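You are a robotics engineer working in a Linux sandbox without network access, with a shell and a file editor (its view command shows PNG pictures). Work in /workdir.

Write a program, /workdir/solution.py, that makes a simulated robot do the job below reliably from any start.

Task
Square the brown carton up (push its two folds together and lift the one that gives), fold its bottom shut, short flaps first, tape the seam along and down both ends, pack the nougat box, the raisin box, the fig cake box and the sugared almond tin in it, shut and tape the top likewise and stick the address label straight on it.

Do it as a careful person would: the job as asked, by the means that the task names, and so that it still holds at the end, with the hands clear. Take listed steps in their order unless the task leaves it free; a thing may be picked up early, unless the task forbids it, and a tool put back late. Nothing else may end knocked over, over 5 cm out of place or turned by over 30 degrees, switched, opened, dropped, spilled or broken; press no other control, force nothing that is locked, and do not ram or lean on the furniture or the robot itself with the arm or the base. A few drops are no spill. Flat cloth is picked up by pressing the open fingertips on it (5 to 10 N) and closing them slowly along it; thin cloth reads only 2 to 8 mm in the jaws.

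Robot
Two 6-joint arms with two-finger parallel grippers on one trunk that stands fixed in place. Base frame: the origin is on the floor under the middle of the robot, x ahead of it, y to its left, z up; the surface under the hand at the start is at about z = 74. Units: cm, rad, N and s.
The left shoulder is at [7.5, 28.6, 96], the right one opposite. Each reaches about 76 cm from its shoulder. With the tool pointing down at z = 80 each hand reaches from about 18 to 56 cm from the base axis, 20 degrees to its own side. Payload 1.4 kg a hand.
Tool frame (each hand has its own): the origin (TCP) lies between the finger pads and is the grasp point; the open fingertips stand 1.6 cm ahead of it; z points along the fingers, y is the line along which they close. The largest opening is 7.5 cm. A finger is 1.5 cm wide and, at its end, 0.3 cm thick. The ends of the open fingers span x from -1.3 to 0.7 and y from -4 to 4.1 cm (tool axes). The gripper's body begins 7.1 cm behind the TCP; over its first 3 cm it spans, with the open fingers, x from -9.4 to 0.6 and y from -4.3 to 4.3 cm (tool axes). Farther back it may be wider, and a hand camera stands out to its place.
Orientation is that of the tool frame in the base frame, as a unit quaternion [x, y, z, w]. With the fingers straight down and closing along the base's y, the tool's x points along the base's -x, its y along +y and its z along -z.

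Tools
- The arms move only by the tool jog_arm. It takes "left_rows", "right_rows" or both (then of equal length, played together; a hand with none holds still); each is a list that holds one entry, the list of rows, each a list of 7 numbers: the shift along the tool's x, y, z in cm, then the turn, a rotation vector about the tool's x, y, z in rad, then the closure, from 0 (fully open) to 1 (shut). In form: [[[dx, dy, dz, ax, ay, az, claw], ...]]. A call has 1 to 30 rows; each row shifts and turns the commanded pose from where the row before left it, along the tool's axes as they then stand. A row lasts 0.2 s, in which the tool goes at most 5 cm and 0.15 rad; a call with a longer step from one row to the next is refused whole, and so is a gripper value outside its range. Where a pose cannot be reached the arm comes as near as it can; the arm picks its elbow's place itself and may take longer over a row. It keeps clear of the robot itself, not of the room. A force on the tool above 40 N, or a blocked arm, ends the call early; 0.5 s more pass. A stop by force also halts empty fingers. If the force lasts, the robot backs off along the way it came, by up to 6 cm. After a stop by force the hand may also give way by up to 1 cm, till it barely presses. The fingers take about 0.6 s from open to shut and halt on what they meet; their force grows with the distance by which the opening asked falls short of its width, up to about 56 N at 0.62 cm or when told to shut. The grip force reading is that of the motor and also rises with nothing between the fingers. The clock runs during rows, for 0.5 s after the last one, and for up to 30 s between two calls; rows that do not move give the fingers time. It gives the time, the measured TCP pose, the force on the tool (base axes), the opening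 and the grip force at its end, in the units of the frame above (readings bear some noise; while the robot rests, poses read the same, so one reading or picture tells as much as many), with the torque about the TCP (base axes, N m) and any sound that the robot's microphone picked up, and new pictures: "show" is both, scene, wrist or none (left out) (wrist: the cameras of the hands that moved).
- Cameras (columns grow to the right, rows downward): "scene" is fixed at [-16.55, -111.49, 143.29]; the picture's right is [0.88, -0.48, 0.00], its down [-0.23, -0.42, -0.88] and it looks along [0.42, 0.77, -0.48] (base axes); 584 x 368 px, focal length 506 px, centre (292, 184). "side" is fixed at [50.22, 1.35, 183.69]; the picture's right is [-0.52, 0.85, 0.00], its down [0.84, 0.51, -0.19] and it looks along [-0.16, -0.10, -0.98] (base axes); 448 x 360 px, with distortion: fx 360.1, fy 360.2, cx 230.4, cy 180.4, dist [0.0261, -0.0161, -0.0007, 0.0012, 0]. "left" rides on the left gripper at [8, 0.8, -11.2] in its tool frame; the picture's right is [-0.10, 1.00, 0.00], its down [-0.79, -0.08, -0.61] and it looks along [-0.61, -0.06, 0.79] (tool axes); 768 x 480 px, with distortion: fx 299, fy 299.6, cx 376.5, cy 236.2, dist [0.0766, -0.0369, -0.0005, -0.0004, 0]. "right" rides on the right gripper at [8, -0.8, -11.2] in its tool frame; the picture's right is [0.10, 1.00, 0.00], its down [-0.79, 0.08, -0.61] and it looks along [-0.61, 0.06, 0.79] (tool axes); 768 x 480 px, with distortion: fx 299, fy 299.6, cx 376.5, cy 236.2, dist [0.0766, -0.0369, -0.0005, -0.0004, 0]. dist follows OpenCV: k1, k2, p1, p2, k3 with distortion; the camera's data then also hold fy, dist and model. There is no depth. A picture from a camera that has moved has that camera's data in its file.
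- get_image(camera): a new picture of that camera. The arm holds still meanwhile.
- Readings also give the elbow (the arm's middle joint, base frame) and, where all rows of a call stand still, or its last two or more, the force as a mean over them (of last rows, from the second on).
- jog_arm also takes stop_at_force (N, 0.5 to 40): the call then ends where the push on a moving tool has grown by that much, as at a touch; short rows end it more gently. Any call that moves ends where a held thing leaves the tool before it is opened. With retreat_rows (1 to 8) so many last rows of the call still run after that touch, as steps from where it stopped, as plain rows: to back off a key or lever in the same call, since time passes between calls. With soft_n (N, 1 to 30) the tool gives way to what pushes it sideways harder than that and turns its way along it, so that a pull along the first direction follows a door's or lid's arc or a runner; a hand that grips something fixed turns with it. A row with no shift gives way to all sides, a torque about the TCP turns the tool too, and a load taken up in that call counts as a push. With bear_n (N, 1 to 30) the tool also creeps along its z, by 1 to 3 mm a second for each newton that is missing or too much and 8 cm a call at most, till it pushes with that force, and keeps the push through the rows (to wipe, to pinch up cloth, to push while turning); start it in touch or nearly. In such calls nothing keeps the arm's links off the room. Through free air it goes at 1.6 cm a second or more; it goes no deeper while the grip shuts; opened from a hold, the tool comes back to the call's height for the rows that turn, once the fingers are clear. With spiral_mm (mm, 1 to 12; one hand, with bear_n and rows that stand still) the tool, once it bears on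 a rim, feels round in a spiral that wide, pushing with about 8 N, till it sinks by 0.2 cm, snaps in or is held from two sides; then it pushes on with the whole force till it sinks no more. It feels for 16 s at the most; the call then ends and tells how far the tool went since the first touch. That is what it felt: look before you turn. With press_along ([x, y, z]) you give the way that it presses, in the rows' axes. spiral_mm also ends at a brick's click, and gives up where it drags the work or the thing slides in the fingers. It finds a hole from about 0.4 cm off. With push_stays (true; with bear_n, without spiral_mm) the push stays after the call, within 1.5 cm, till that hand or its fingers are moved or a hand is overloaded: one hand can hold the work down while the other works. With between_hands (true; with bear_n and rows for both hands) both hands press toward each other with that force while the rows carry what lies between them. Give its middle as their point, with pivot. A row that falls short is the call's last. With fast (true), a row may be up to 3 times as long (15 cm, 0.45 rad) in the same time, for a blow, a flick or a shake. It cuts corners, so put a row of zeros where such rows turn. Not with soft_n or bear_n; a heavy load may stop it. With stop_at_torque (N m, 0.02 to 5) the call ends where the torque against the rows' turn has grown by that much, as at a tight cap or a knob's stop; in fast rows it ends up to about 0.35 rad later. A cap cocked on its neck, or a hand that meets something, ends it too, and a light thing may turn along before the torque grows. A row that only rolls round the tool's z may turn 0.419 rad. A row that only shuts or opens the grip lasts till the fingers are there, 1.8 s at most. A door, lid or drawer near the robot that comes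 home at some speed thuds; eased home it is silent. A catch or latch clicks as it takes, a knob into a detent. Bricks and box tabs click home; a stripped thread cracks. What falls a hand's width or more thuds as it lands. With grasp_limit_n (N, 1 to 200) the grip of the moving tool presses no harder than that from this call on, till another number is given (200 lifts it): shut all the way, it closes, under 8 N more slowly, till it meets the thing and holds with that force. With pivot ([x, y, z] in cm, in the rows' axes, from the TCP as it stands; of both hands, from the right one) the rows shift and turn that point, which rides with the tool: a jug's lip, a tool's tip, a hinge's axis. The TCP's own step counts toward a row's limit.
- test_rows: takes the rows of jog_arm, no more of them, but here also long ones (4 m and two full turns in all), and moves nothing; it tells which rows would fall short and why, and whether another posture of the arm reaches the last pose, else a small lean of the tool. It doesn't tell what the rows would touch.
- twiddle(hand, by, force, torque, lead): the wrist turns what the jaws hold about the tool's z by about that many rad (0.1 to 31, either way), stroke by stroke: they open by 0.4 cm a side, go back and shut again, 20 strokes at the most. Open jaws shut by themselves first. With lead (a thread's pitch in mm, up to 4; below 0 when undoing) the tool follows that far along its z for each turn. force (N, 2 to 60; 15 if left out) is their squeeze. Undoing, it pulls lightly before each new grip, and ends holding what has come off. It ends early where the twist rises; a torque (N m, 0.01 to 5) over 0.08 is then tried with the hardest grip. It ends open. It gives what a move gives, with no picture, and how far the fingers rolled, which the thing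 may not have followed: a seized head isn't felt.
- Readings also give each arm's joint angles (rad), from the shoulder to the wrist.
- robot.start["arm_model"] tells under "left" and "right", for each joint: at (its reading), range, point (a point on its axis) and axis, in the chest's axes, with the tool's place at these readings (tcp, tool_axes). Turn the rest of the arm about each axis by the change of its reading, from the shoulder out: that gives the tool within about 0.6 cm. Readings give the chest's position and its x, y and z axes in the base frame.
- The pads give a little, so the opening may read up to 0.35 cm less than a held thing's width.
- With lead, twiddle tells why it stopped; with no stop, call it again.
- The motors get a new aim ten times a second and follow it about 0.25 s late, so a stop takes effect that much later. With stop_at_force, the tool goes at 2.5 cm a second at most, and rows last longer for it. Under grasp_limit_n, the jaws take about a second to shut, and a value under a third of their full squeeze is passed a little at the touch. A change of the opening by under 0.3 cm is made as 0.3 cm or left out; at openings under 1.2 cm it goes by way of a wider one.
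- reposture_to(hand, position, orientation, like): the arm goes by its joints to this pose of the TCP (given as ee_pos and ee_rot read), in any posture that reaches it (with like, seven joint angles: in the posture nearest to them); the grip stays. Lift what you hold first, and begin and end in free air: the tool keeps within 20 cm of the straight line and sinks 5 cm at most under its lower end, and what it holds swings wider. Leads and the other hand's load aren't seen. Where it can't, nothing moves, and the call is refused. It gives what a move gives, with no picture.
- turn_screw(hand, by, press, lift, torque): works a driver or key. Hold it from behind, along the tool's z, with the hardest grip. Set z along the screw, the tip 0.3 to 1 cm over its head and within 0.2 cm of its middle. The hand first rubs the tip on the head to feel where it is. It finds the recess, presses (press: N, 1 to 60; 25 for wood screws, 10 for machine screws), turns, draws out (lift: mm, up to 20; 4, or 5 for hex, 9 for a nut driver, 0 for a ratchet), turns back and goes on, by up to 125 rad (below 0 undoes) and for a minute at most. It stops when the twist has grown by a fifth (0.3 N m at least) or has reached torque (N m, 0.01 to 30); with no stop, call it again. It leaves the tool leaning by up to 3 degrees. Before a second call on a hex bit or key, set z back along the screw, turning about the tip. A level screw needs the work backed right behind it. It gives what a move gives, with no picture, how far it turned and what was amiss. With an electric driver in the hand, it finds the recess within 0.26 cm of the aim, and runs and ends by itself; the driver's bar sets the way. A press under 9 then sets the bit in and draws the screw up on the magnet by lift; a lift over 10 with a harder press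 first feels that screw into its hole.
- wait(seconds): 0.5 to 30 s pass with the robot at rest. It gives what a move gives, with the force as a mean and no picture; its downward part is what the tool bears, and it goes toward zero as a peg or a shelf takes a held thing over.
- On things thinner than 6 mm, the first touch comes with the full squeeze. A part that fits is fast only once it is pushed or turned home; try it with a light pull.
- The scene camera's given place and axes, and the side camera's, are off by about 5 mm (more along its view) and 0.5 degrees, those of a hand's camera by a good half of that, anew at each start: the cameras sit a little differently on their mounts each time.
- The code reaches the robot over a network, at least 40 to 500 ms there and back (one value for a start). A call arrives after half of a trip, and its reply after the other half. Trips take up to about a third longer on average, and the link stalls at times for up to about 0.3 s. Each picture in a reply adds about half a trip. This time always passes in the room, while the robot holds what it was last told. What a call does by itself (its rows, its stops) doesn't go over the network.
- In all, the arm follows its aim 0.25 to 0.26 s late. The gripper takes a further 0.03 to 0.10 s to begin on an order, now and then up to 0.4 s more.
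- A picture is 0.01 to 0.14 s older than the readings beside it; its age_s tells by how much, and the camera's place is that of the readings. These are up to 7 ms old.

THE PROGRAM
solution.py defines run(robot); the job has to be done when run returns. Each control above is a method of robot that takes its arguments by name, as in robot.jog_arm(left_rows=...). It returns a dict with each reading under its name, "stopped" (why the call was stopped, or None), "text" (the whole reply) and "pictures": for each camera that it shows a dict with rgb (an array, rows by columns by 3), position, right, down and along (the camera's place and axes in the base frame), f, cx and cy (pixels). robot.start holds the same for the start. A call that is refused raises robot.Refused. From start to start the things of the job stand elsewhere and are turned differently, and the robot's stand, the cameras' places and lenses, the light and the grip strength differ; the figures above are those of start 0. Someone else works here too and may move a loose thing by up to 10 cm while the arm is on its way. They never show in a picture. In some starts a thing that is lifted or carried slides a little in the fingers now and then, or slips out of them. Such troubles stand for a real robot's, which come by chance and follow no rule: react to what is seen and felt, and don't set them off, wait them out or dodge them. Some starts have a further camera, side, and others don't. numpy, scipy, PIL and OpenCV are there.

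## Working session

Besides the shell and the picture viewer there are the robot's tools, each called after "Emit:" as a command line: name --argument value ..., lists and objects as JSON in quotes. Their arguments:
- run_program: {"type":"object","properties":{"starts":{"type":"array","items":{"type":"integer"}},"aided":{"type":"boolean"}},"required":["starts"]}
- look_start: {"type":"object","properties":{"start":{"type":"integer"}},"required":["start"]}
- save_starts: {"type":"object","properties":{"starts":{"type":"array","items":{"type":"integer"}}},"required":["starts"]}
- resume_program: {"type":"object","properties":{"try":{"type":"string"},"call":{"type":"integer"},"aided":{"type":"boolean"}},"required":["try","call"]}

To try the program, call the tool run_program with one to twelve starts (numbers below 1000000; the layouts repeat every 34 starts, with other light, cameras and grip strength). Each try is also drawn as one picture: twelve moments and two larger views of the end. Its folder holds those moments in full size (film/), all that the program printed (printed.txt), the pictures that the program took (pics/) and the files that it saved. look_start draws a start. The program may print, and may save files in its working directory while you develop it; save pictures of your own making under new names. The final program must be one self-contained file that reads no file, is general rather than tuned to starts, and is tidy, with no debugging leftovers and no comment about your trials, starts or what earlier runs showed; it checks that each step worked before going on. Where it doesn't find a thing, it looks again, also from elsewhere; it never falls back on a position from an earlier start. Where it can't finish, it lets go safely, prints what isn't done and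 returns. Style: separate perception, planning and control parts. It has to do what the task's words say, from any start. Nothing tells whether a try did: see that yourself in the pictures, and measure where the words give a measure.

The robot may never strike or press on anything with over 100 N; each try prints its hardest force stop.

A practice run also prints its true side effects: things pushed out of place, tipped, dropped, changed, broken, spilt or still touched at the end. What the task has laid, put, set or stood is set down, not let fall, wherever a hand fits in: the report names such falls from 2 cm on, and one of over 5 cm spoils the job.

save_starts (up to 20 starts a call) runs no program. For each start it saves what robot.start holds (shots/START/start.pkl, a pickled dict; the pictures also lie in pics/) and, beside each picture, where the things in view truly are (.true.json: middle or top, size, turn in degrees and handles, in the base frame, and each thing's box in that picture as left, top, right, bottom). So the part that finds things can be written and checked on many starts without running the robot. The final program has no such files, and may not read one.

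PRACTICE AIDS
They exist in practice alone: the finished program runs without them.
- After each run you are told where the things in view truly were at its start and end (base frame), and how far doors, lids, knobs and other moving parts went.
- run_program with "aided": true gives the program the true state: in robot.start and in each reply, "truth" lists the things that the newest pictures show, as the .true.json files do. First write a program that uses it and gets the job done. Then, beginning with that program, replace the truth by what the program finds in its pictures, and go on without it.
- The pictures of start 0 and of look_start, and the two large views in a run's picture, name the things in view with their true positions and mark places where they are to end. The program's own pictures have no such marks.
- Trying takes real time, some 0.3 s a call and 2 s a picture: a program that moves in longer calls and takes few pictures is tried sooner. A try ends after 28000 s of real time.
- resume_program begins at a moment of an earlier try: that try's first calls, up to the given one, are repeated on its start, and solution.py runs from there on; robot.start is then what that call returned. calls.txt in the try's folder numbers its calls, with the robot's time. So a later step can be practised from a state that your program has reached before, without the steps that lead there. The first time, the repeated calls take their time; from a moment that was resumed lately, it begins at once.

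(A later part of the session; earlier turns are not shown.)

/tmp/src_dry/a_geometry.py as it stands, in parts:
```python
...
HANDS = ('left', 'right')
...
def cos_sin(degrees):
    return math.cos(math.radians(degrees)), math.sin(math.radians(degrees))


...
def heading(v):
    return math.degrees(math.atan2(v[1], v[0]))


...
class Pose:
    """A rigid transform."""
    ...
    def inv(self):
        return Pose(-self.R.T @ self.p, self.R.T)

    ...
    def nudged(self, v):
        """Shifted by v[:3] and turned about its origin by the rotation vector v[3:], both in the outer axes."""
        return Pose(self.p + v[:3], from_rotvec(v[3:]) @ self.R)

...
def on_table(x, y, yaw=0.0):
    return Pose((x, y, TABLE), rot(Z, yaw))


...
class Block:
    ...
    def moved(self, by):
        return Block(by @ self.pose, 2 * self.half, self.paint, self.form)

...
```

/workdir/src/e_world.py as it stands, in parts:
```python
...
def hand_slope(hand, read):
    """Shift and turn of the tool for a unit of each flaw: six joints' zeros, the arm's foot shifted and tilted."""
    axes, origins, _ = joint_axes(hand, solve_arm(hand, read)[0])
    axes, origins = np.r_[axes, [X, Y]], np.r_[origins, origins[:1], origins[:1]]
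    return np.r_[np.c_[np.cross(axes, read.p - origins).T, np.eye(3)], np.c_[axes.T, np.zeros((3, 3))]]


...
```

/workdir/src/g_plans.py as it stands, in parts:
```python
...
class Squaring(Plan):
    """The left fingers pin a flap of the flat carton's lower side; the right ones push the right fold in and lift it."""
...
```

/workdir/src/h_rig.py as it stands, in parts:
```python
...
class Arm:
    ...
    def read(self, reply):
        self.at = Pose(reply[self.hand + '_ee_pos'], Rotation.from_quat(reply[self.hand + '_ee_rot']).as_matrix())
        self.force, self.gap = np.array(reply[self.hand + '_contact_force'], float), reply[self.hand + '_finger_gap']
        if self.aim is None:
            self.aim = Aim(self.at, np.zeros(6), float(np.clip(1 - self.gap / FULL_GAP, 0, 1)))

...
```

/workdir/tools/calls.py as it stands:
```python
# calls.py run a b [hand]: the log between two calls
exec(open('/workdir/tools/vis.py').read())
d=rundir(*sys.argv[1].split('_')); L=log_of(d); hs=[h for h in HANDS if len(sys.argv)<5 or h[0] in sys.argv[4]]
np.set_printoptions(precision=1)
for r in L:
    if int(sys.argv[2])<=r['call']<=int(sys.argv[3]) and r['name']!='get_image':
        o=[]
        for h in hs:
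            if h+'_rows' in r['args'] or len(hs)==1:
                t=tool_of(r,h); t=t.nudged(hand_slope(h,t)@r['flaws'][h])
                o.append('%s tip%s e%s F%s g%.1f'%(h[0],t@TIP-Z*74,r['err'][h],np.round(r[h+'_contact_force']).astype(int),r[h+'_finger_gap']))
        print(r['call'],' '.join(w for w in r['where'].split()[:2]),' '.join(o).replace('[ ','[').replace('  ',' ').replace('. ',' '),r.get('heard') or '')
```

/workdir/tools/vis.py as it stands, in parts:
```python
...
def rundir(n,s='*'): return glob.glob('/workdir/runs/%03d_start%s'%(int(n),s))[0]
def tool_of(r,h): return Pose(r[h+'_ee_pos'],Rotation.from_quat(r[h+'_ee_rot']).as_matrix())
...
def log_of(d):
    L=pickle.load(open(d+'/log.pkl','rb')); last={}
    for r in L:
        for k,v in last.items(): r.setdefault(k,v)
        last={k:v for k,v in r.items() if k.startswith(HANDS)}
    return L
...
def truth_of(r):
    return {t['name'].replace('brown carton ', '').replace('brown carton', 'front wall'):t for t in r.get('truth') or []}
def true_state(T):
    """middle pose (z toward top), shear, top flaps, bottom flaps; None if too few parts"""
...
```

Emit:
run_program --starts '[54,44]' --aided true

```text
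start 54: the program ran to its end; ended at 719 s after 500 calls; force stops 0; side effects: none; picture: runs/118_start54/film.png
truly, at the start (base frame, cm): brown carton middle [42.9, -11.5, 74.2], turned -103.0 degrees; nougat box middle [33.9, 26.8, 75.2], turned -139.0 degrees; brown carton inside top [38.8, -10.6, 81.8], turned -103.0 degrees; raisin box middle [34.9, 9.3, 75.8], turned -58.0 degrees; fig cake box middle [24.7, 9.1, 75.5], turned 117.0 degrees; sugared almond tin middle [47.0, 9.0, 76.9], turned -177.0 degrees; address label middle [53.2, 22.2, 81.5], turned -106.0 degrees; brown carton front bottom flap middle [34.5, -9.6, 74.2], turned to 0.0 degrees (shut 90.0, open 0.0); brown carton left bottom flap middle [35.7, -6.2, 74.8], turned to 0.0 degrees (shut 90.0, open 0.0); brown carton back bottom flap middle [31.1, -24.2, 75.1], turned to 0.0 degrees (shut 90.0, open 0.0); brown carton left wall middle [43.7, -8.1, 74.8], turned to 2.0 degrees (shut 90.0, open 0.0); brown carton back wall middle [39.5, -26.1, 75.1], turned to 178.0 degrees (shut 90.0, open 0.0); brown carton right bottom flap middle [30.7, -27.7, 74.4], turned to -0.0 degrees (shut 90.0, open 0.0); brown carton right wall middle [38.7, -29.6, 74.4], turned to 2.0 degrees (shut 90.0, open 0.0); brown carton left top flap middle [51.7, -10.0, 74.8], turned to 0.0 degrees (shut 90.0, open 0.0); brown carton front top flap middle [51.3, -13.5, 74.2], turned to 0.0 degrees (shut 90.0, open 0.0)
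truly, at the end (base frame, cm): nougat box middle [30.8, 35.7, 75.2], turned -150.0 degrees; brown carton inside top [48.7, 5.0, 81.8], turned -120.0 degrees; raisin box middle [41.9, 43.4, 75.8], turned -31.0 degrees; fig cake box middle [27.0, 43.8, 75.5], turned -150.0 degrees; sugared almond tin middle [33.9, 26.8, 76.9], turned -102.0 degrees; address label middle [53.2, 22.2, 81.5], turned -106.0 degrees; brown carton right bottom flap middle [36.1, -9.0, 75.5], turned to 1.1 degrees (shut 90.0, open 0.0); brown carton left bottom flap middle [46.9, 10.2, 75.8], turned to 0.2 degrees (shut 90.0, open 0.0); brown carton back bottom flap middle [37.5, -5.7, 77.1], turned to -0.6 degrees (shut 90.0, open 0.0); brown carton front bottom flap middle [44.8, 7.2, 74.2], turned to 0.5 degrees (shut 90.0, open 0.0); brown carton right wall middle [43.2, -13.1, 75.4], turned to 9.7 degrees (shut 90.0, open 0.0); brown carton back wall middle [45.0, -9.9, 77.1], turned to 170.3 degrees (shut 90.0, open 0.0); label feeder middle [55.7, 21.5, 77.7], turned -106.0 degrees; brown carton left wall middle [54.1, 6.1, 75.8], turned to 9.7 degrees (shut 90.0, open 0.0); brown carton right top flap middle [50.4, -17.2, 75.4], turned to -0.1 degrees (shut 90.0, open 0.0); brown carton back top flap middle [52.5, -14.2, 77.1], turned to 0.5 degrees (shut 90.0, open 0.0)
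truly, parts that move: brown carton front bottom flap turns from 90 (shut) to 0 (open) degrees: 0 at the start, -2.3 to 0.7 on the way, 0.5 at the end; brown carton left bottom flap turns from 90 (shut) to 0 (open) degrees: 0 at the start, -0.4 to 2.7 on the way, 0.2 at the end; brown carton back bottom flap turns from 90 (shut) to 0 (open) degrees: 0 at the start, -1.4 to 0 on the way, -0.6 at the end; brown carton left wall turns from 90 (shut) to 0 (open) degrees: 2 at the start, 2 to 43.8 on the way, 9.7 at the end; brown carton back wall turns from 90 (shut) to 0 (open) degrees: 178 at the start, 136.2 to 178 on the way, 170.3 at the end; brown carton right bottom flap turns from 90 (shut) to 0 (open) degrees: -0 at the start, -0 to 3.4 on the way, 1.1 at the end; brown carton right wall turns from 90 (shut) to 0 (open) degrees: 2 at the start, 2 to 43.8 on the way, 9.7 at the end; brown carton left top flap turns from 90 (shut) to 0 (open) degrees: 0 at the start, -0.4 to 0.1 on the way, 0.1 at the end
#185 TROUBLE the flat carton has not opened raise_wall:2301 square:2276 insist:2163 TRUE [46.1 -7.7 74.6] z-axis -24/0 sh 88 T[nan 0 0 nan] B[-0 -0 0 1]
#245 TROUBLE the fold was not felt crack:2288 square:2274 insist:2163 TRUE [46.6 -7.5 74.6] z-axis -28/-0 sh 88 T[nan nan 0 nan] B[-0 -0 0 -0]
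#338 !! right row 10 (row 10: the arm would meet the robot's body; short by 0.4 cm and 0.0 rad) approach:2216 raise_wall:2300 square:2276
#339 !! right row 1 (row 1: the arm would meet the robot's body; short by 0.6 cm and 0.017 rad) approach:2216 raise_wall:2300 square:2276
#344 !! right row 1 (row 1: the arm would meet the robot's body; short by 0.7 cm and 0.017 rad) approach:2221 raise_wall:2300 square:2276
#346 TROUBLE the flat carton has not opened raise_wall:2301 square:2276 insist:2163 TRUE [40.3 -7.9 74.6] z-axis -27/-0 sh 88 T[0 0 -0 0] B[0 -1 1 -0]
#349 !! left row 4 (row 4: the arm would meet the robot's body; short by 0.7 cm and 0.0 rad) back_off:2197 insist:2167 run:2936
#349 TROUBLE a hand fell short of its goal back_off:2197 insist:2167 run:2936 TRUE [40.3 -7.9 74.6] z-axis -27/-0 sh 88 T[0 0 -0 0] B[0 -1 1 -0]
#352 !! right row 6 (row 6: the arm would meet the robot's body; short by 1.0 cm and 0.0 rad) back_off:2197 insist:2167 run:2936
#352 TROUBLE a hand fell short of its goal back_off:2197 insist:2167 run:2936 TRUE [40.2 -7.9 74.7] z-axis -27/0 sh 88 T[0 0 -0 nan] B[0 -1 1 -0]
#442 TROUBLE the flat carton has not opened raise_wall:2301 square:2276 insist:2163 TRUE [48.4 -3.2 75.6] z-axis -27/0 sh 80 T[nan 0 -0 nan] B[0 -1 1 0]
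#500 TROUBLE the fold was not felt crack:2288 square:2274 insist:2163 TRUE [48.6 -3.5 75.7] z-axis -29/0 sh 80 T[nan 0 -0 nan] B[0 -1 1 0]
#500 END 2 square the carton up Trouble('the fold was not felt') insist:2163 square:2274 crack:2288 check:2902 check:1810

start 44: the program ran to its end; ended at 1375 s after 736 calls; force stops 1, the hardest at 48 N; side effects: pc figs broken; picture: runs/118_start44/film.png
truly, at the start (base frame, cm): brown carton middle [43.1, -8.8, 74.2], turned -76.0 degrees; nougat box middle [40.8, 8.6, 75.2], turned 6.0 degrees; brown carton inside top [39.0, -9.8, 81.8], turned -76.0 degrees; raisin box middle [34.8, 18.1, 75.8], turned -40.0 degrees; fig cake box middle [41.2, 27.9, 75.5], turned -176.0 degrees; sugared almond tin middle [56.3, 1.0, 76.9], turned -67.0 degrees; address label middle [53.8, 12.7, 81.5], turned -84.0 degrees; brown carton left bottom flap middle [34.2, -7.3, 74.8], turned to 0.0 degrees (shut 90.0, open 0.0); brown carton front bottom flap middle [34.7, -10.8, 74.2], turned to 0.0 degrees (shut 90.0, open 0.0); brown carton back bottom flap middle [38.2, -25.4, 75.1], turned to 0.0 degrees (shut 90.0, open 0.0); brown carton left wall middle [42.2, -5.4, 74.8], turned to 2.0 degrees (shut 90.0, open 0.0); brown carton right bottom flap middle [39.4, -28.7, 74.4], turned to -0.0 degrees (shut 90.0, open 0.0); brown carton back wall middle [46.6, -23.3, 75.1], turned to 178.0 degrees (shut 90.0, open 0.0); brown carton right wall middle [47.4, -26.8, 74.4], turned to 2.0 degrees (shut 90.0, open 0.0); brown carton left top flap middle [50.3, -3.4, 74.8], turned to 0.0 degrees (shut 90.0, open 0.0); brown carton front top flap middle [51.5, -6.7, 74.2], turned to 0.0 degrees (shut 90.0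, open 0.0)
truly, at the end (base frame, cm): brown carton middle [35.2, -7.7, 79.0], turned 93.0 degrees; nougat box middle [47.8, -11.4, 75.9], turned 91.0 degrees; brown carton inside top [42.9, -7.3, 74.8], turned 93.0 degrees; raisin box middle [40.6, -3.3, 76.5], turned -87.0 degrees; fig cake box middle [41.6, -12.4, 76.2], turned -88.0 degrees; sugared almond tin middle [46.0, -1.7, 77.6], turned 159.0 degrees; address label middle [53.8, 12.7, 81.5], turned -84.0 degrees; brown carton left top flap middle [43.4, -15.1, 85.1], turned to 63.3 degrees (shut 90.0, open 0.0); brown carton front top flap middle [35.3, -7.7, 87.6], turned to 1.0 degrees (shut 90.0, open 0.0); brown carton left wall middle [43.5, -18.5, 79.0], turned to 90.2 degrees (shut 90.0, open 0.0); brown carton right top flap middle [42.4, 0.4, 85.0], turned to 65.5 degrees (shut 90.0, open 0.0); brown carton right wall middle [42.3, 3.9, 79.0], turned to 90.2 degrees (shut 90.0, open 0.0); red tape gun middle [47.4, -56.1, 76.9], turned -2.0 degrees; brown carton left bottom flap middle [43.3, -14.7, 74.6], turned to 89.7 degrees (shut 90.0, open 0.0); brown carton back top flap middle [51.1, -6.9, 87.6], turned to -7.4 degrees (shut 90.0, open 0.0); label feeder middle [56.4, 13.0, 77.7], turned -84.0 degrees
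truly, parts that move: brown carton left bottom flap turns from 90 (shut) to 0 (open) degrees: 0 at the start, -0.4 to 132.2 on the way, 89.7 at the end; brown carton front bottom flap turns from 90 (shut) to 0 (open) degrees: 0 at the start, -5.3 to 90.3 on the way, 89.9 at the end; brown carton back bottom flap turns from 90 (shut) to 0 (open) degrees: 0 at the start, -6 to 90.3 on the way, 89.9 at the end; brown carton left wall turns from 90 (shut) to 0 (open) degrees: 2 at the start, 2 to 133.9 on the way, 90.2 at the end; brown carton right bottom flap turns from 90 (shut) to 0 (open) degrees: -0 at the start, -0.7 to 120.9 on the way, 89.7 at the end; brown carton back wall turns from 90 (shut) to 0 (open) degrees: 178 at the start, 46.1 to 178 on the way, 89.8 at the end; brown carton right wall turns from 90 (shut) to 0 (open) degrees: 2 at the start, 2 to 91 on the way, 90.2 at the end; brown carton left top flap turns from 90 (shut) to 0 (open) degrees: 0 at the start, -1.2 to 108 on the way, 63.3 at the end
#703 !! stopped in row 2 (right hand): the force on the tool passed its limit at 48 N (the readings are from after the bend_long:2421 tuck:2443 insist:2163
#703 TROUBLE stopped in row 2 (right hand): the force on the tool passed its limit at 48 N (the readings are from after the stop); the commanded pose is now the measured one bend_long:2421 tuck:2443 insist:2163 TRUE [44.1 -4.2 79.3] yaw -97 sh -0 up[64 -8 69 7] low[90 90 nan 90]
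#718 TROUBLE the right hand cannot reach its place approach:2216 take_long:2408 tuck:2437 TRUE [42.9 -7.3 79 ] yaw -87 sh -0 up[63 -7 66 1] low[90 nan nan nan]
#724 TROUBLE the right hand cannot reach its place approach:2216 take_long:2408 tuck:2437 TRUE [42.9 -7.3 79 ] yaw -87 sh -0 up[63 -7 66 1] low[90 nan nan nan]
#730 TROUBLE the right hand cannot reach its place approach:2216 take_long:2408 tuck:2437 TRUE [42.9 -7.3 79 ] yaw -87 sh -0 up[63 -7 66 1] low[90 nan nan nan]
#736 TROUBLE the right hand cannot reach its place approach:2216 take_long:2408 tuck:2437 TRUE [42.9 -7.3 79 ] yaw -87 sh -0 up[63 -7 66 1] low[90 nan nan nan]
#736 END 21 bend one long top flap in Trouble('the right hand cannot reach its place') take_long:2408 approach:2216 travel:2036 check:2902 check:1810
```

```bash
cd /workdir; for s in 54 44; do grep "== mark" runs/118_start$s/trace.txt | tail -1; done; cut -c1-220 runs/118_start54/trace.txt | grep -v -E "heard|== mark" | sed -n '/>> square/,$p'
```

```text
#500 == mark end sim 719 real 1034
#736 == mark end sim 1372 real 2176
#104 >> square the carton up
#110 see carton lrss [41.4 -19 -13.2] -> [41.4 -19.2 -13.3] 122 0.76 TRUE [41.2 -18.8 74.6] z-axis -13/1 sh 88 T[nan 0 -0 nan] B[0 nan -0 0] 0s
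#124 see carton lrss [45.1 -8.2 -24.1] -> [45.7 -9 -22.5] 133 0.78 TRUE [45.4 -8.8 74.6] z-axis -22/1 sh 88 T[nan 0 -0 nan] B[0 nan -0 -0] 0s
#130 see carton lrss [45.7 -9 -22.5] -> [45.6 -9.1 -22.5] 141 0.77 TRUE [45.4 -8.8 74.6] z-axis -22/-0 sh 88 T[nan nan -0 nan] B[0 0 -0 -0] 0s
#182 see carton lrss [45.6 -9.1 -22.5 65 ] -> [46.3 -8 -24.6 88.6] 133 0.76 TRUE [46.1 -7.7 74.6] z-axis -24/0 sh 88 T[nan 0 0 nan] B[-0 -0 0 1] 0s
#185 TROUBLE the flat carton has not opened raise_wall:2301 square:2276 insist:2163 TRUE [46.1 -7.7 74.6] z-axis -24/0 sh 88 T[nan 0 0 nan] B[-0 -0 0 1]
#185 RETRY after None
#197 see carton lrss [46.3 -8 -24.6 88.6] -> [46.3 -8.1 -24.6] 193 0.80 TRUE [46.1 -7.7 74.7] z-axis -24/0 sh 88 T[nan 0 0 nan] B[-0 -0 0 1] 1s
#203 see carton lrss [46.3 -8.1 -24.6] -> [46.3 -8.1 -24.6] 139 0.77 TRUE [46.1 -7.7 74.6] z-axis -24/-1 sh 88 T[nan nan 0 nan] B[-0 -0 0 1] 0s
#245 TROUBLE the fold was not felt crack:2288 square:2274 insist:2163 TRUE [46.6 -7.5 74.6] z-axis -28/-0 sh 88 T[nan nan 0 nan] B[-0 -0 0 -0]
#245 RETRY after None
#257 see carton lrss [46.3 -8.1 -24.6] -> [46.9 -7.7 -28 ] 185 0.79 TRUE [46.7 -7.4 74.7] z-axis -28/0 sh 88 T[nan 0 0 nan] B[-0 -0 0 -0] 0s
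#263 see carton lrss [46.9 -7.7 -28 ] -> [46.9 -7.7 -28.1] 120 0.77 TRUE [46.7 -7.4 74.6] z-axis -28/1 sh 88 T[nan 0 0 nan] B[-0 nan 0 -0] 0s
#277 see carton lrss [45.1 -8.2 -24.1] -> [46.1 -8.1 -23.5] 134 0.77 TRUE [45.9 -7.7 74.6] z-axis -23/1 sh 88 T[nan 0 -0 nan] B[0 nan 0 -0] 0s
#283 see carton lrss [46.1 -8.1 -23.5] -> [46 -8.1 -23.4] 140 0.77 TRUE [45.9 -7.7 74.6] z-axis -23/-0 sh 88 T[nan nan -0 nan] B[0 -0 0 -0] 0s
#336 see carton lrss [46 -8.1 -23.4 65 ] -> [40.8 -7.5 -27.3 85.4] 76 0.56 TRUE [40.2 -7.9 74.6] z-axis -27/0 sh 88 T[nan 0 -0 nan] B[0 -1 1 -0] 3s
#338 !! right row 10 (row 10: the arm would meet the robot's body; short by 0.4 cm and 0.0 rad) approach:2216 raise_wall:2300 square:2276
#339 !! right row 1 (row 1: the arm would meet the robot's body; short by 0.6 cm and 0.017 rad) approach:2216 raise_wall:2300 square:2276
#343 see carton lrss [40.8 -7.5 -27.3 85.4] -> [40.6 -8 -27.4 87 ] 108 0.65 TRUE [40.2 -7.9 74.7] z-axis -27/0 sh 88 T[0 0 -0 nan] B[0 -1 1 -0] 0s
#344 !! right row 1 (row 1: the arm would meet the robot's body; short by 0.7 cm and 0.017 rad) approach:2221 raise_wall:2300 square:2276
#346 TROUBLE the flat carton has not opened raise_wall:2301 square:2276 insist:2163 TRUE [40.3 -7.9 74.6] z-axis -27/-0 sh 88 T[0 0 -0 0] B[0 -1 1 -0]
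#346 RETRY after None
#349 !! left row 4 (row 4: the arm would meet the robot's body; short by 0.7 cm and 0.0 rad) back_off:2197 insist:2167 run:2936
#349 TROUBLE a hand fell short of its goal back_off:2197 insist:2167 run:2936 TRUE [40.3 -7.9 74.6] z-axis -27/-0 sh 88 T[0 0 -0 0] B[0 -1 1 -0]
#352 !! right row 6 (row 6: the arm would meet the robot's body; short by 1.0 cm and 0.0 rad) back_off:2197 insist:2167 run:2936
#352 TROUBLE a hand fell short of its goal back_off:2197 insist:2167 run:2936 TRUE [40.2 -7.9 74.7] z-axis -27/0 sh 88 T[0 0 -0 nan] B[0 -1 1 -0]
#360 see carton lrss [40.6 -8 -27.4 87 ] -> [40.5 -8.2 -27.5] 201 0.81 TRUE [40.2 -7.9 74.7] z-axis -27/0 sh 88 T[nan 0 -0 nan] B[0 -1 1 -0] 1s
#366 see carton lrss [40.5 -8.2 -27.5] -> [40.5 -8.2 -27.5] 129 0.76 TRUE [40.2 -7.9 74.6] z-axis -27/0 sh 88 T[nan 0 -0 nan] B[0 -1 1 -0] 0s
#380 see carton lrss [45.1 -8.2 -24.1] -> [46 -8.2 -23.7] 134 0.78 TRUE [45.7 -7.8 74.6] z-axis -23/1 sh 88 T[nan 0 -0 nan] B[0 nan 1 -0] 0s
#386 see carton lrss [46 -8.2 -23.7] -> [46 -8.2 -23.6] 141 0.77 TRUE [45.7 -7.8 74.6] z-axis -24/-0 sh 88 T[nan nan -0 nan] B[0 -1 1 -0] 0s
#433 see carton lrss [46 -8.2 -23.6 65 ] -> [48.7 -3.7 -27.2 79.9] 124 0.66 TRUE [48.4 -3.2 75.6] z-axis -27/0 sh 80 T[nan 0 -0 nan] B[0 -1 1 0] 0s
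#439 see carton lrss [48.7 -3.7 -27.2 79.9] -> [48.6 -3.7 -27.1 80.6] 113 0.70 TRUE [48.4 -3.2 75.6] z-axis -27/0 sh 80 T[nan 0 -0 nan] B[0 -1 1 0] 0s
#442 TROUBLE the flat carton has not opened raise_wall:2301 square:2276 insist:2163 TRUE [48.4 -3.2 75.6] z-axis -27/0 sh 80 T[nan 0 -0 nan] B[0 -1 1 0]
#442 RETRY after None
#454 see carton lrss [48.6 -3.7 -27.1 80.6] -> [48.5 -4 -26.8 80.4] 137 0.62 TRUE [48.4 -3.2 75.5] z-axis -27/-1 sh 80 T[nan nan -0 nan] B[0 -1 1 0] 1s
#460 see carton lrss [48.5 -4 -26.8 80.4] -> [48.6 -3.9 -27 80.8] 117 0.73 TRUE [48.4 -3.2 75.7] z-axis -27/0 sh 80 T[nan 0 -0 nan] B[0 -1 1 0] 0s
#500 TROUBLE the fold was not felt crack:2288 square:2274 insist:2163 TRUE [48.6 -3.5 75.7] z-axis -29/0 sh 80 T[nan 0 -0 nan] B[0 -1 1 0]
#500 END 2 square the carton up Trouble('the fold was not felt') insist:2163 square:2274 crack:2288 check:2902 check:1810
```

View /workdir/runs/118_start54/film.png

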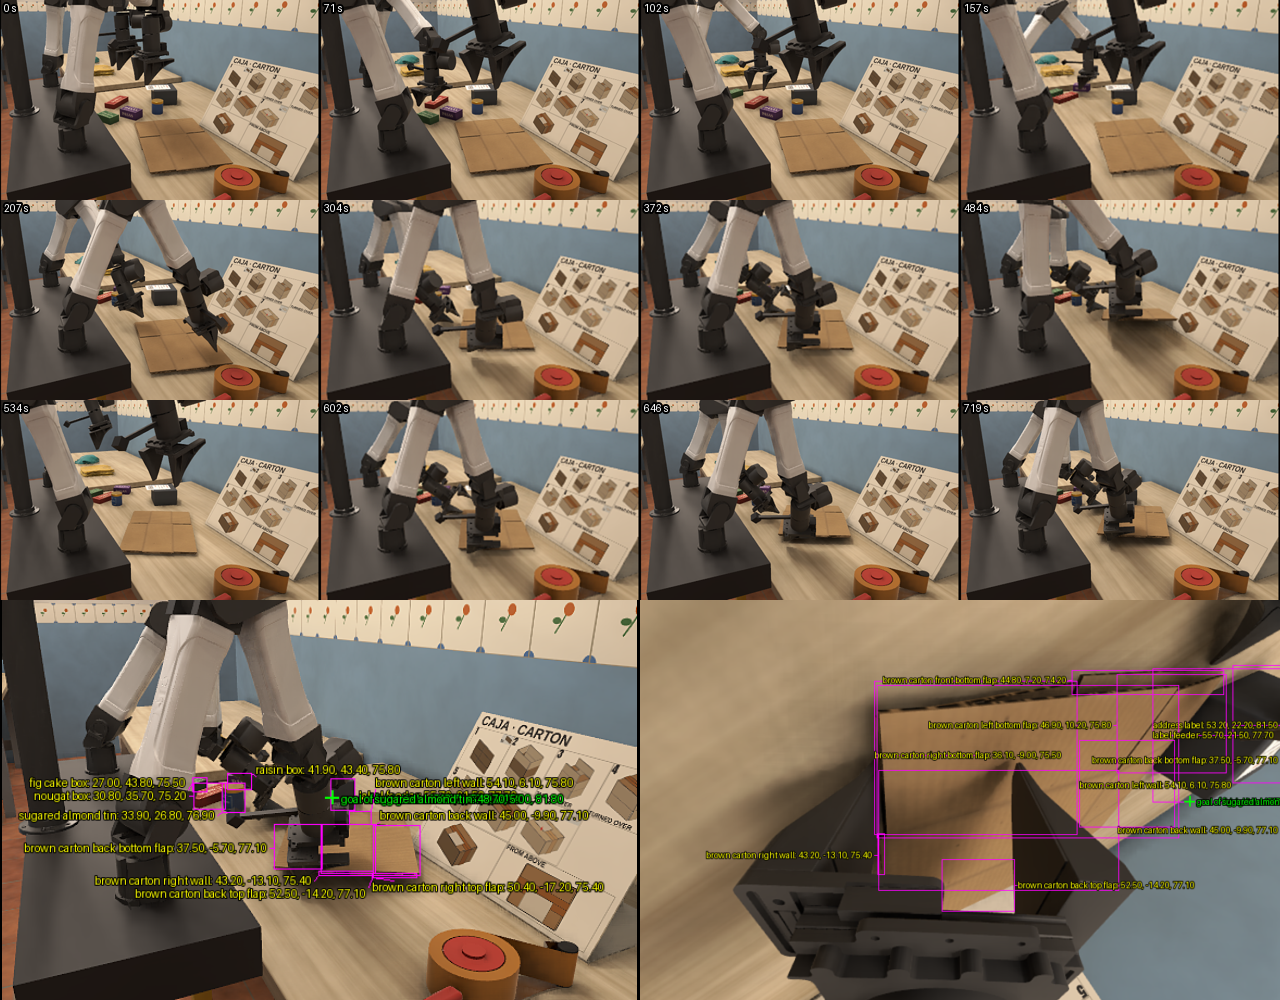

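```bash
cd /workdir && cat tools/crack.py | head -30; python3 tools/calls.py 118_54 130 181 lr | cut -c1-150 | sed 's/square:2274//; s/crack:228[0-9]//'
```

```text
exec(open('/workdir/tools/vis.py').read())
d=rundir(*sys.argv[1].split('_')); L=log_of(d); np.set_printoptions(precision=2)
for r in L:
    if int(sys.argv[2])<=r['call']<=int(sys.argv[3]) and r['name']!='get_image' and 'crack' in r['where']:
        T=truth_of(r); st=true_state(T); o=''
        if st: M=st[0]; F=on_table(*M.p[:2],heading(M.R[:,2])); o=' c%s y%.1f sh%.0f'%(M.p[:2],F.yaw,st[1])
        for h,own in (('left',Squaring.LOWER_TIP),('right',Squaring.LOWER_TIP)):
            if h+'_rows' in r['args']:
                t=tool_of(r,h); t=t.nudged(hand_slope(h,t)@r['flaws'][h]); o=' %s%s F%s'%(h[0],F.inv()@(t@own)-Z*0,np.round(r[h+'_contact_force']).astype(int))+o
        print(r['call'],o.replace('[ ','[').replace('  ',' '))
131 approach:2221  l tip[40.5 10.3 5.1] e[0.4 -0.3 0.4] F[0 1 0] g7.5 r tip[30.7 -21.8  4 ] e[0.1 0.1 0.2] F[1 -1 0] g7.5 
132 approach:2221  l tip[40.8 10  5.2] e[0.1 -0  0.3] F[-2 1 -1] g7.5 r tip[30.7 -21.8  4.1] e[0.2 0 0.1] F[0 0 0] g7.5 
133 approach:2221  l tip[40.9 10  5.3] e[0 -0.1 0.2] F[1 0 0] g7.5 r tip[30.6 -21.7  4.2] e[0.2 -0  0.1] F[-1 -1 -1] g7.5 
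134   l tip[41.6 9.5 5 ] e[-0.4 0.3 -0.7] F[-1 0 1] g7.5 r tip[30.9 -21.3  3.3] e[0.1 -0 -0.3] F[0 -1 1] g7.5 
135   l tip[41.5 9.6 4.7] e[-0.4 0.2 -0.3] F[0 0 1] g7.5 
136   l tip[41.2 9.9 4.2] e[-0 -0  0.2] F[1 -1 1] g7.5 
137   l tip[41.1 9.9 3.8] e[0 -0.1 0.3] F[-1 0 2] g7.5 
138   l tip[41 10  3.5] e[0.2 -0.1 0.4] F[0 0 1] g7.5 
139   l tip[41 10  3.3] e[0.2 -0.1 0.4] F[-2 1 3] g7.5 
140   l tip[41.1 10  3.3] e[0.1 -0.2 0.1] F[-4 2 5] g7.5 
141   l tip[41 10.2 3.5] e[0.2 -0.3 0.5] F[-1 0 1] g7.5 
142   l tip[41.5 9.7 3.7] e[-0  0  0.1] F[-1 1 1] g7.5 
143   l tip[41.7 9.8 3.5] e[0.1 -0.1 0.4] F[0 0 -1] g7.5 
144   l tip[41.8 9.8 3.3] e[0.2 -0.3 0.5] F[0 0 0] g7.5 
145   l tip[42.1 9.6 3.6] e[0.2 -0.2 0.2] F[0 0 -1] g7.5 
146   l tip[42.3 9.5 3.7] e[0.3 -0.2 0.1] F[0 0 -1] g7.5 
147   l tip[42.6 9.4 3.8] e[0.2 -0.2 0 ] F[0 0 -2] g7.5 
148   l tip[42.8 9.3 3.8] e[0.3 -0.2 0 ] F[-1 0 -1] g7.5 
149   l tip[43.4 9.1 3.7] e[0.3 -0.3 -0.3] F[-4 2 17] g7.4 
150   r tip[30.6 -21.3  2.9] e[0.4 -0  0.2] F[0 0 0] g7.5 
151   r tip[31.1 -21.2  3 ] e[-0.1 -0.1 0 ] F[-2 0 0] g7.5 
152   r tip[31 -21.2  2.8] e[0.1 -0.1 0 ] F[-1 1 -1] g7.5 
153   r tip[31 -21.3  2.6] e[0 -0 -0.1] F[0 0 1] g7.5 
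154   r tip[31.1 -21.3  2.3] e[-0 -0 -0.] F[0 -1 1] g7.5 
155   r tip[31.2 -21.3  2.1] e[-0.2 -0 -0.1] F[1 0 1] g7.5 
156   r tip[31.3 -21.3  1.9] e[-0.3 -0 -0.1] F[0 0 2] g7.5 
157   r tip[31.1 -21.3  1.7] e[-0  0 -0.2] F[0 -1 2] g7.5 
158   r tip[31.1 -21.3  1.7] e[-0 -0 -0.4] F[-1 -1 5] g7.5 
159   r tip[31.5 -21.3  2.4] e[-0.4 0 -0.3] F[0 0 0] g7.5 
160   r tip[31.4 -21.1  1.9] e[-0.3 0.1 0.1] F[0 0 0] g7.5 
161   r tip[31.4 -20.8  1.8] e[-0.2 0.1 0.1] F[-1 0 0] g7.5 
162   r tip[31.7 -20.6  2 ] e[-0.3 0.1 -0 ] F[-1 -1 1] g7.5 
163   r tip[31.7 -20.3  2 ] e[-0.2 0.1 -0 ] F[0 0 1] g7.5 
164   r tip[31.7 -20  2 ] e[-0.1 0.1 -0.1] F[-1 0 0] g7.5 
165   r tip[32 -19.6  2 ] e[-0.2 0 -0 ] F[-1 -1 0] g7.5 
166   r tip[32 -19.5  2 ] e[-0.2 0.1 -0 ] F[0 0 1] g7.5 
167   r tip[32.1 -19.2  1.9] e[-0.2 0.1 0.1] F[-1 -1 1] g7.5 
168   r tip[32.1 -18.9  1.9] e[-0.1 0.1 0.1] F[-1 0 1] g7.5 
169   r tip[32.2 -18.9  1.8] e[-0  0.3 0.2] F[-1 -1 1] g7.5 
170   r tip[32.1 -18.8  1.7] e[0.2 0.6 0.3] F[-2 0 0] g7.5 
171   r tip[32.1 -18.8  1.7] e[0.3 0.8 0.3] F[-3 -1 0] g7.5 
172 crack:2290  r tip[32.2 -18.8  1.9] e[-0.1 0 -0 ] F[1 -2 -2] g7.5 
173 crack:2291  r tip[33.9 -14.7 13.6] e[-0.3 -0.4 -0.5] F[0 -1 -2] g7.5 
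174 crack:2291  r tip[35.2 -11.4 16.1] e[-0.2 -0.3 -0.4] F[0 0 -1] g7.5 
175 crack:2292  r tip[31.4 -20.4  8.7] e[-0 -0 0.] F[0 1 0] g7.5 
176 crack:2293  l tip[38.6 11.1 6.1] e[0 -0.1 -0.6] F[0 0 0] g7.5 
177 approach:2216 raise_wall:2300 r tip[29.6 -23.9  1.4] e[0.3 -0.1 0.3] F[0 0 0] g0.0 
178 approach:2216 raise_wall:2300 l tip[34.7 1.4 1.7] e[0.1 -0.1 -0.1] F[0 0 1] g3.3 
```

```bash
cd /workdir && python3 tools/crack.py 118_54 134 176 | awk 'NR==1||(NR>=6&&NR<=17)||NR>=24' | cut -c1-120; echo; python3 tools/crack.py 118_54 204 245 | awk 'NR>=6' | cut -c1-120
```

```text
134  r[-8.69 -20.4  1.56] F[0 -1 1] l[-12.63 15.46  1.98] F[-1 0 1] c[45.4 -8.78] y-22.3 sh88
139  l[-13.37 15.69  0.19] F[-2 1 3] c[45.4 -8.78] y-22.3 sh88
140  l[-13.3  15.74  0.2 ] F[-4 2 5] c[45.4 -8.78] y-22.3 sh88
141  l[-13.46 15.83  0.44] F[-1 0 1] c[45.4 -8.78] y-22.3 sh88
142  l[-12.8  15.62  0.64] F[-1 1 1] c[45.4 -8.78] y-22.3 sh88
143  l[-12.69 15.71  0.42] F[0 0 -1] c[45.4 -8.78] y-22.3 sh88
144  l[-12.57 15.85  0.29] F[0 0 0] c[45.4 -8.78] y-22.3 sh88
145  l[-12.24 15.8  0.59] F[0 0 -1] c[45.4 -8.78] y-22.3 sh88
146  l[-12.02 15.77  0.68] F[0 0 -1] c[45.4 -8.78] y-22.3 sh88
147  l[-11.7  15.78  0.77] F[0 0 -2] c[45.4 -8.78] y-22.3 sh88
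148  l[-11.48 15.74  0.79] F[-1 0 -1] c[45.4 -8.78] y-22.3 sh88
149  l[-11.54 15.57  0.68] F[-4 2 17] c[45.44 -8.94] y-24.3 sh88
150  r[-8.35 -20.66  1.15] F[0 0 0] c[45.44 -8.94] y-24.3 sh88
157  r[-7.89 -20.52 -0.05] F[0 -1 2] c[45.46 -8.95] y-24.5 sh88
158  r[-7.91 -20.52 -0.09] F[-1 -1 5] c[45.46 -8.95] y-24.5 sh88
159  r[-7.5 -20.34  0.67] F[0 0 0] c[45.46 -8.95] y-24.5 sh88
160  r[-7.64 -20.17  0.1 ] F[0 0 0] c[45.46 -8.96] y-24.5 sh88
161  r[-7.75 -19.94  0.08] F[-1 0 0] c[45.46 -8.96] y-24.5 sh88
162  r[-7.62 -19.61  0.21] F[-1 -1 1] c[45.46 -8.96] y-24.5 sh88
163  r[-7.73 -19.34  0.21] F[0 0 1] c[45.46 -8.96] y-24.5 sh88
164  r[-7.82 -19.06  0.26] F[-1 0 0] c[45.46 -8.96] y-24.5 sh88
165  r[-7.74 -18.63  0.22] F[-1 -1 0] c[45.46 -8.96] y-24.5 sh88
166  r[-7.77 -18.49  0.22] F[0 0 1] c[45.46 -8.97] y-24.5 sh88
167  r[-7.79 -18.14  0.13] F[-1 -1 1] c[45.46 -8.97] y-24.5 sh88
168  r[-7.87 -17.9  0.15] F[-1 0 1] c[45.46 -8.97] y-24.5 sh88
169  r[-7.85 -17.85  0.07] F[-1 -1 1] c[45.47 -8.98] y-24.6 sh88
170  r[-7.91 -17.84  0.02] F[-2 0 0] c[45.47 -8.98] y-24.6 sh88
171  r[-7.93 -17.82  0.01] F[-3 -1 0] c[45.47 -8.98] y-24.6 sh88
172  r[-7.86 -17.74  0.14] F[1 -2 -2] c[45.47 -8.96] y-24.5 sh88
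173  r[-8.  -14.19 11.01] F[0 -1 -2] c[46.1 -7.69] y-24.6 sh88
174  r[-8.24 -10.41 13.36] F[0 0 -1] c[46.1 -7.69] y-24.6 sh88
175  r[-7.96 -20.74  6.5 ] F[0 1 0] c[46.1 -7.69] y-24.6 sh88
176  l[-16.78 13.87  3. ] F[0 0 0] c[46.1 -7.68] y-24.5 sh88

209  l[-13.19 15.49  1.16] F[1 1 1] c[46.1 -7.68] y-24.5 sh88
210  l[-13.26 15.53  0.87] F[1 0 1] c[46.1 -7.68] y-24.5 sh88
211  l[-13.38 15.58  0.5 ] F[0 -1 1] c[46.1 -7.68] y-24.5 sh88
212  l[-13.42 15.61  0.19] F[-1 1 2] c[46.1 -7.68] y-24.5 sh88
213  l[-13.33 15.6  0.2 ] F[-2 2 4] c[46.1 -7.68] y-24.5 sh88
214  l[-13.19 15.58  0.17] F[-2 1 5] c[46.1 -7.68] y-24.5 sh88
215  l[-13.15 15.55  0.89] F[-1 0 1] c[46.1 -7.68] y-24.5 sh88
216  l[-12.76 15.48  0.78] F[0 0 1] c[46.1 -7.68] y-24.5 sh88
217  l[-12.43 15.47  0.56] F[-2 1 0] c[46.1 -7.68] y-24.5 sh88
218  l[-12.17 15.37  0.49] F[0 0 0] c[46.1 -7.68] y-24.5 sh88
219  l[-11.97 15.51  0.49] F[0 0 -1] c[46.1 -7.68] y-24.5 sh88
220  l[-11.96 15.56  0.32] F[-1 1 -1] c[46.09 -7.69] y-24.6 sh88
221  l[-11.95 15.49  0.24] F[-1 0 -1] c[46.13 -7.7 ] y-24.9 sh88
222  l[-11.82 15.41  0.61] F[0 0 -2] c[46.16 -7.74] y-25.2 sh88
223  l[-12.34 15.1  0.02] F[-1 0 12] c[46.28 -7.85] y-26.7 sh88
224  r[-7.81 -20.76  1.42] F[0 0 0] c[46.28 -7.85] y-26.7 sh88
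225  r[-7.95 -20.63  1.36] F[1 0 0] c[46.28 -7.85] y-26.7 sh88
226  r[-8.06 -20.7  1.11] F[0 1 0] c[46.28 -7.85] y-26.7 sh88
227  r[-8.06 -20.76  0.83] F[0 0 0] c[46.28 -7.85] y-26.7 sh88
228  r[-8.02 -20.79  0.6 ] F[1 0 1] c[46.28 -7.85] y-26.7 sh88
229  r[-8.04 -20.68  0.29] F[1 0 0] c[46.28 -7.85] y-26.7 sh88
230  r[-7.98 -20.68  0.15] F[0 1 0] c[46.28 -7.85] y-26.7 sh88
231  r[-7.9 -20.65 -0.1 ] F[0 0 2] c[46.28 -7.85] y-26.7 sh88
232  r[-7.87 -20.63 -0.19] F[0 -1 7] c[46.28 -7.85] y-26.7 sh88
233  r[-7.75 -20.67  0.47] F[0 1 2] c[46.28 -7.85] y-26.7 sh88
234  r[-7.82 -20.46 -0.05] F[-1 -1 1] c[46.28 -7.85] y-26.7 sh88
235  r[-7.64 -20.12  0.05] F[-1 1 0] c[46.28 -7.85] y-26.7 sh88
236  r[-7.84 -19.87  0.11] F[-1 -1 1] c[46.28 -7.85] y-26.7 sh88
237  r[-7.91 -19.52  0.16] F[-1 -1 1] c[46.28 -7.85] y-26.7 sh88
238  r[-7.96 -19.19  0.13] F[0 -1 1] c[46.28 -7.85] y-26.7 sh88
239  r[-7.98 -18.98  0.03] F[-2 0 1] c[46.28 -7.85] y-26.7 sh88
240  r[-8.07 -18.69  0.05] F[-1 0 1] c[46.28 -7.85] y-26.7 sh88
241  r[-8.01 -18.31  0.07] F[-1 0 1] c[46.28 -7.85] y-26.7 sh88
242  r[-8.02 -18.08  0.05] F[-1 -1 0] c[46.28 -7.85] y-26.7 sh88
243  r[-7.98 -18.02  0.1 ] F[0 -1 2] c[46.33 -7.77] y-27.1 sh88
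244  r[-7.95 -17.99  0.05] F[-1 -1 0] c[46.44 -7.63] y-27.4 sh88
245  r[-7.92 -18.04  0.07] F[-1 0 0] c[46.61 -7.48] y-27.8 sh88
```

```bash
cd /workdir && cat > tools/pins.py <<'E'
exec(open('/workdir/tools/vis.py').read())
np.set_printoptions(precision=2)
for a in sys.argv[1:]:
    d=rundir(*a.split('_')); L=[r for r in log_of(d) if r['name']=='jog_arm']
    rows=[]
    for r in L:
        if 'crack' not in r['where'] or 'approach' in r['where']: continue
        st=true_state(truth_of(r))
        if not st: continue
        M=st[0]; sh=st[1]; F=on_table(*M.p[:2],heading(M.R[:,2]))@Pose((0,-(7.5-7.5*cos_sin(sh)[1]),0))
        p={h:F.inv()@(tool_of(r,h).nudged(hand_slope(h,tool_of(r,h))@r['flaws'][h])@Squaring.LOWER_TIP) for h in HANDS}
        rows.append((r,F,sh,p,[h for h in HANDS if h+'_rows' in r['args']],r['where'].split()[0].split(':')[0]))
    i=0
    for k,(r,F,sh,p,hs,w) in enumerate(rows):
        nxt=rows[k+1] if k+1<len(rows) else None
        if w=='feel' and hs==['left'] and nxt and nxt[5]!='feel': print('\n%s #%d table z%.2f F%.0f x%.1f| skim z'%(a,r['call'],p['left'][2],r['left_contact_force'][2],p['left'][0]),end=' '); F0=F
        elif w=='skim' and hs==['left']: print('%.2f'%p['left'][2],end=' '); lastx=p['left'][0]; moved=(F0.inv()@F)
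        elif w=='crack' and hs==['left'] and r['left_contact_force'][2]>5: print('x%.2f dyaw%.1f\n     pin %s F%s dyaw %.1f'%(lastx,moved.yaw,p['left'],np.round(r['left_contact_force']),(F0.inv()@F).yaw),end=' '); F0=F
        elif w=='crack' and hs==['right']:
            m=F0.inv()@F; print('| sh%.0f d(%.1f %.1f %.0f) Lz%.2f'%(sh,*m.p[:2],m.yaw,p['left'][2]),end=' ')
print()
E
python3 tools/pins.py 118_54 118_44 112 113 114 108 | cut -c1-260
```

```text
Traceback (most recent call last):
  File "/workdir/tools/pins.py", line 18, in <module>
    elif w=='crack' and hs==['left'] and r['left_contact_force'][2]>5: print('x%.2f dyaw%.1f\n     pin %s F%s dyaw %.1f'%(lastx,moved.yaw,p['left'],np.round(r['left_contact_force']),(F0.inv()@F).yaw),end=' '); F0=F
                                                                                                                          ^^^^^
NameError: name 'lastx' is not defined. Did you mean: 'list'?
```

```bash
cd /workdir && python3 - <<'E'
exec(open('/workdir/tools/vis.py').read())
L=log_of(rundir(118,54))
for r in L:
    if r['call'] in (134,135,136,140,141,145,149,172): print(r['call'],r['where'])
E
grep -n "def _call\|where" dev/dbg.py | head
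```

```text
134 crack:2283 square:2274 insist:2163
135 crack:2284 square:2274 insist:2163
136 crack:2284 square:2274 insist:2163
140 crack:2284 square:2274 insist:2163
141 crack:2284 square:2274 insist:2163
145 crack:2284 square:2274 insist:2163
149 crack:2286 square:2274 insist:2163
172 crack:2290 square:2274 insist:2163
17:def _where():
26:    LOG.append(dict({k: v for k, v in r.items() if k not in ('pictures', 'text')}, call=CALLS[0], name=name, args=args, where=_where(), real=time.time() - T0,
29:        if 'out of reach' in k: say('!!', k[:5], str(v)[:110], _where(), loud=True)
30:    if r.get('stopped'): say('!!', r['stopped'][:110], _where(), loud=True)
123:    if not condition: say('TROUBLE', trouble, _where(), true_text(), loud=True)
```

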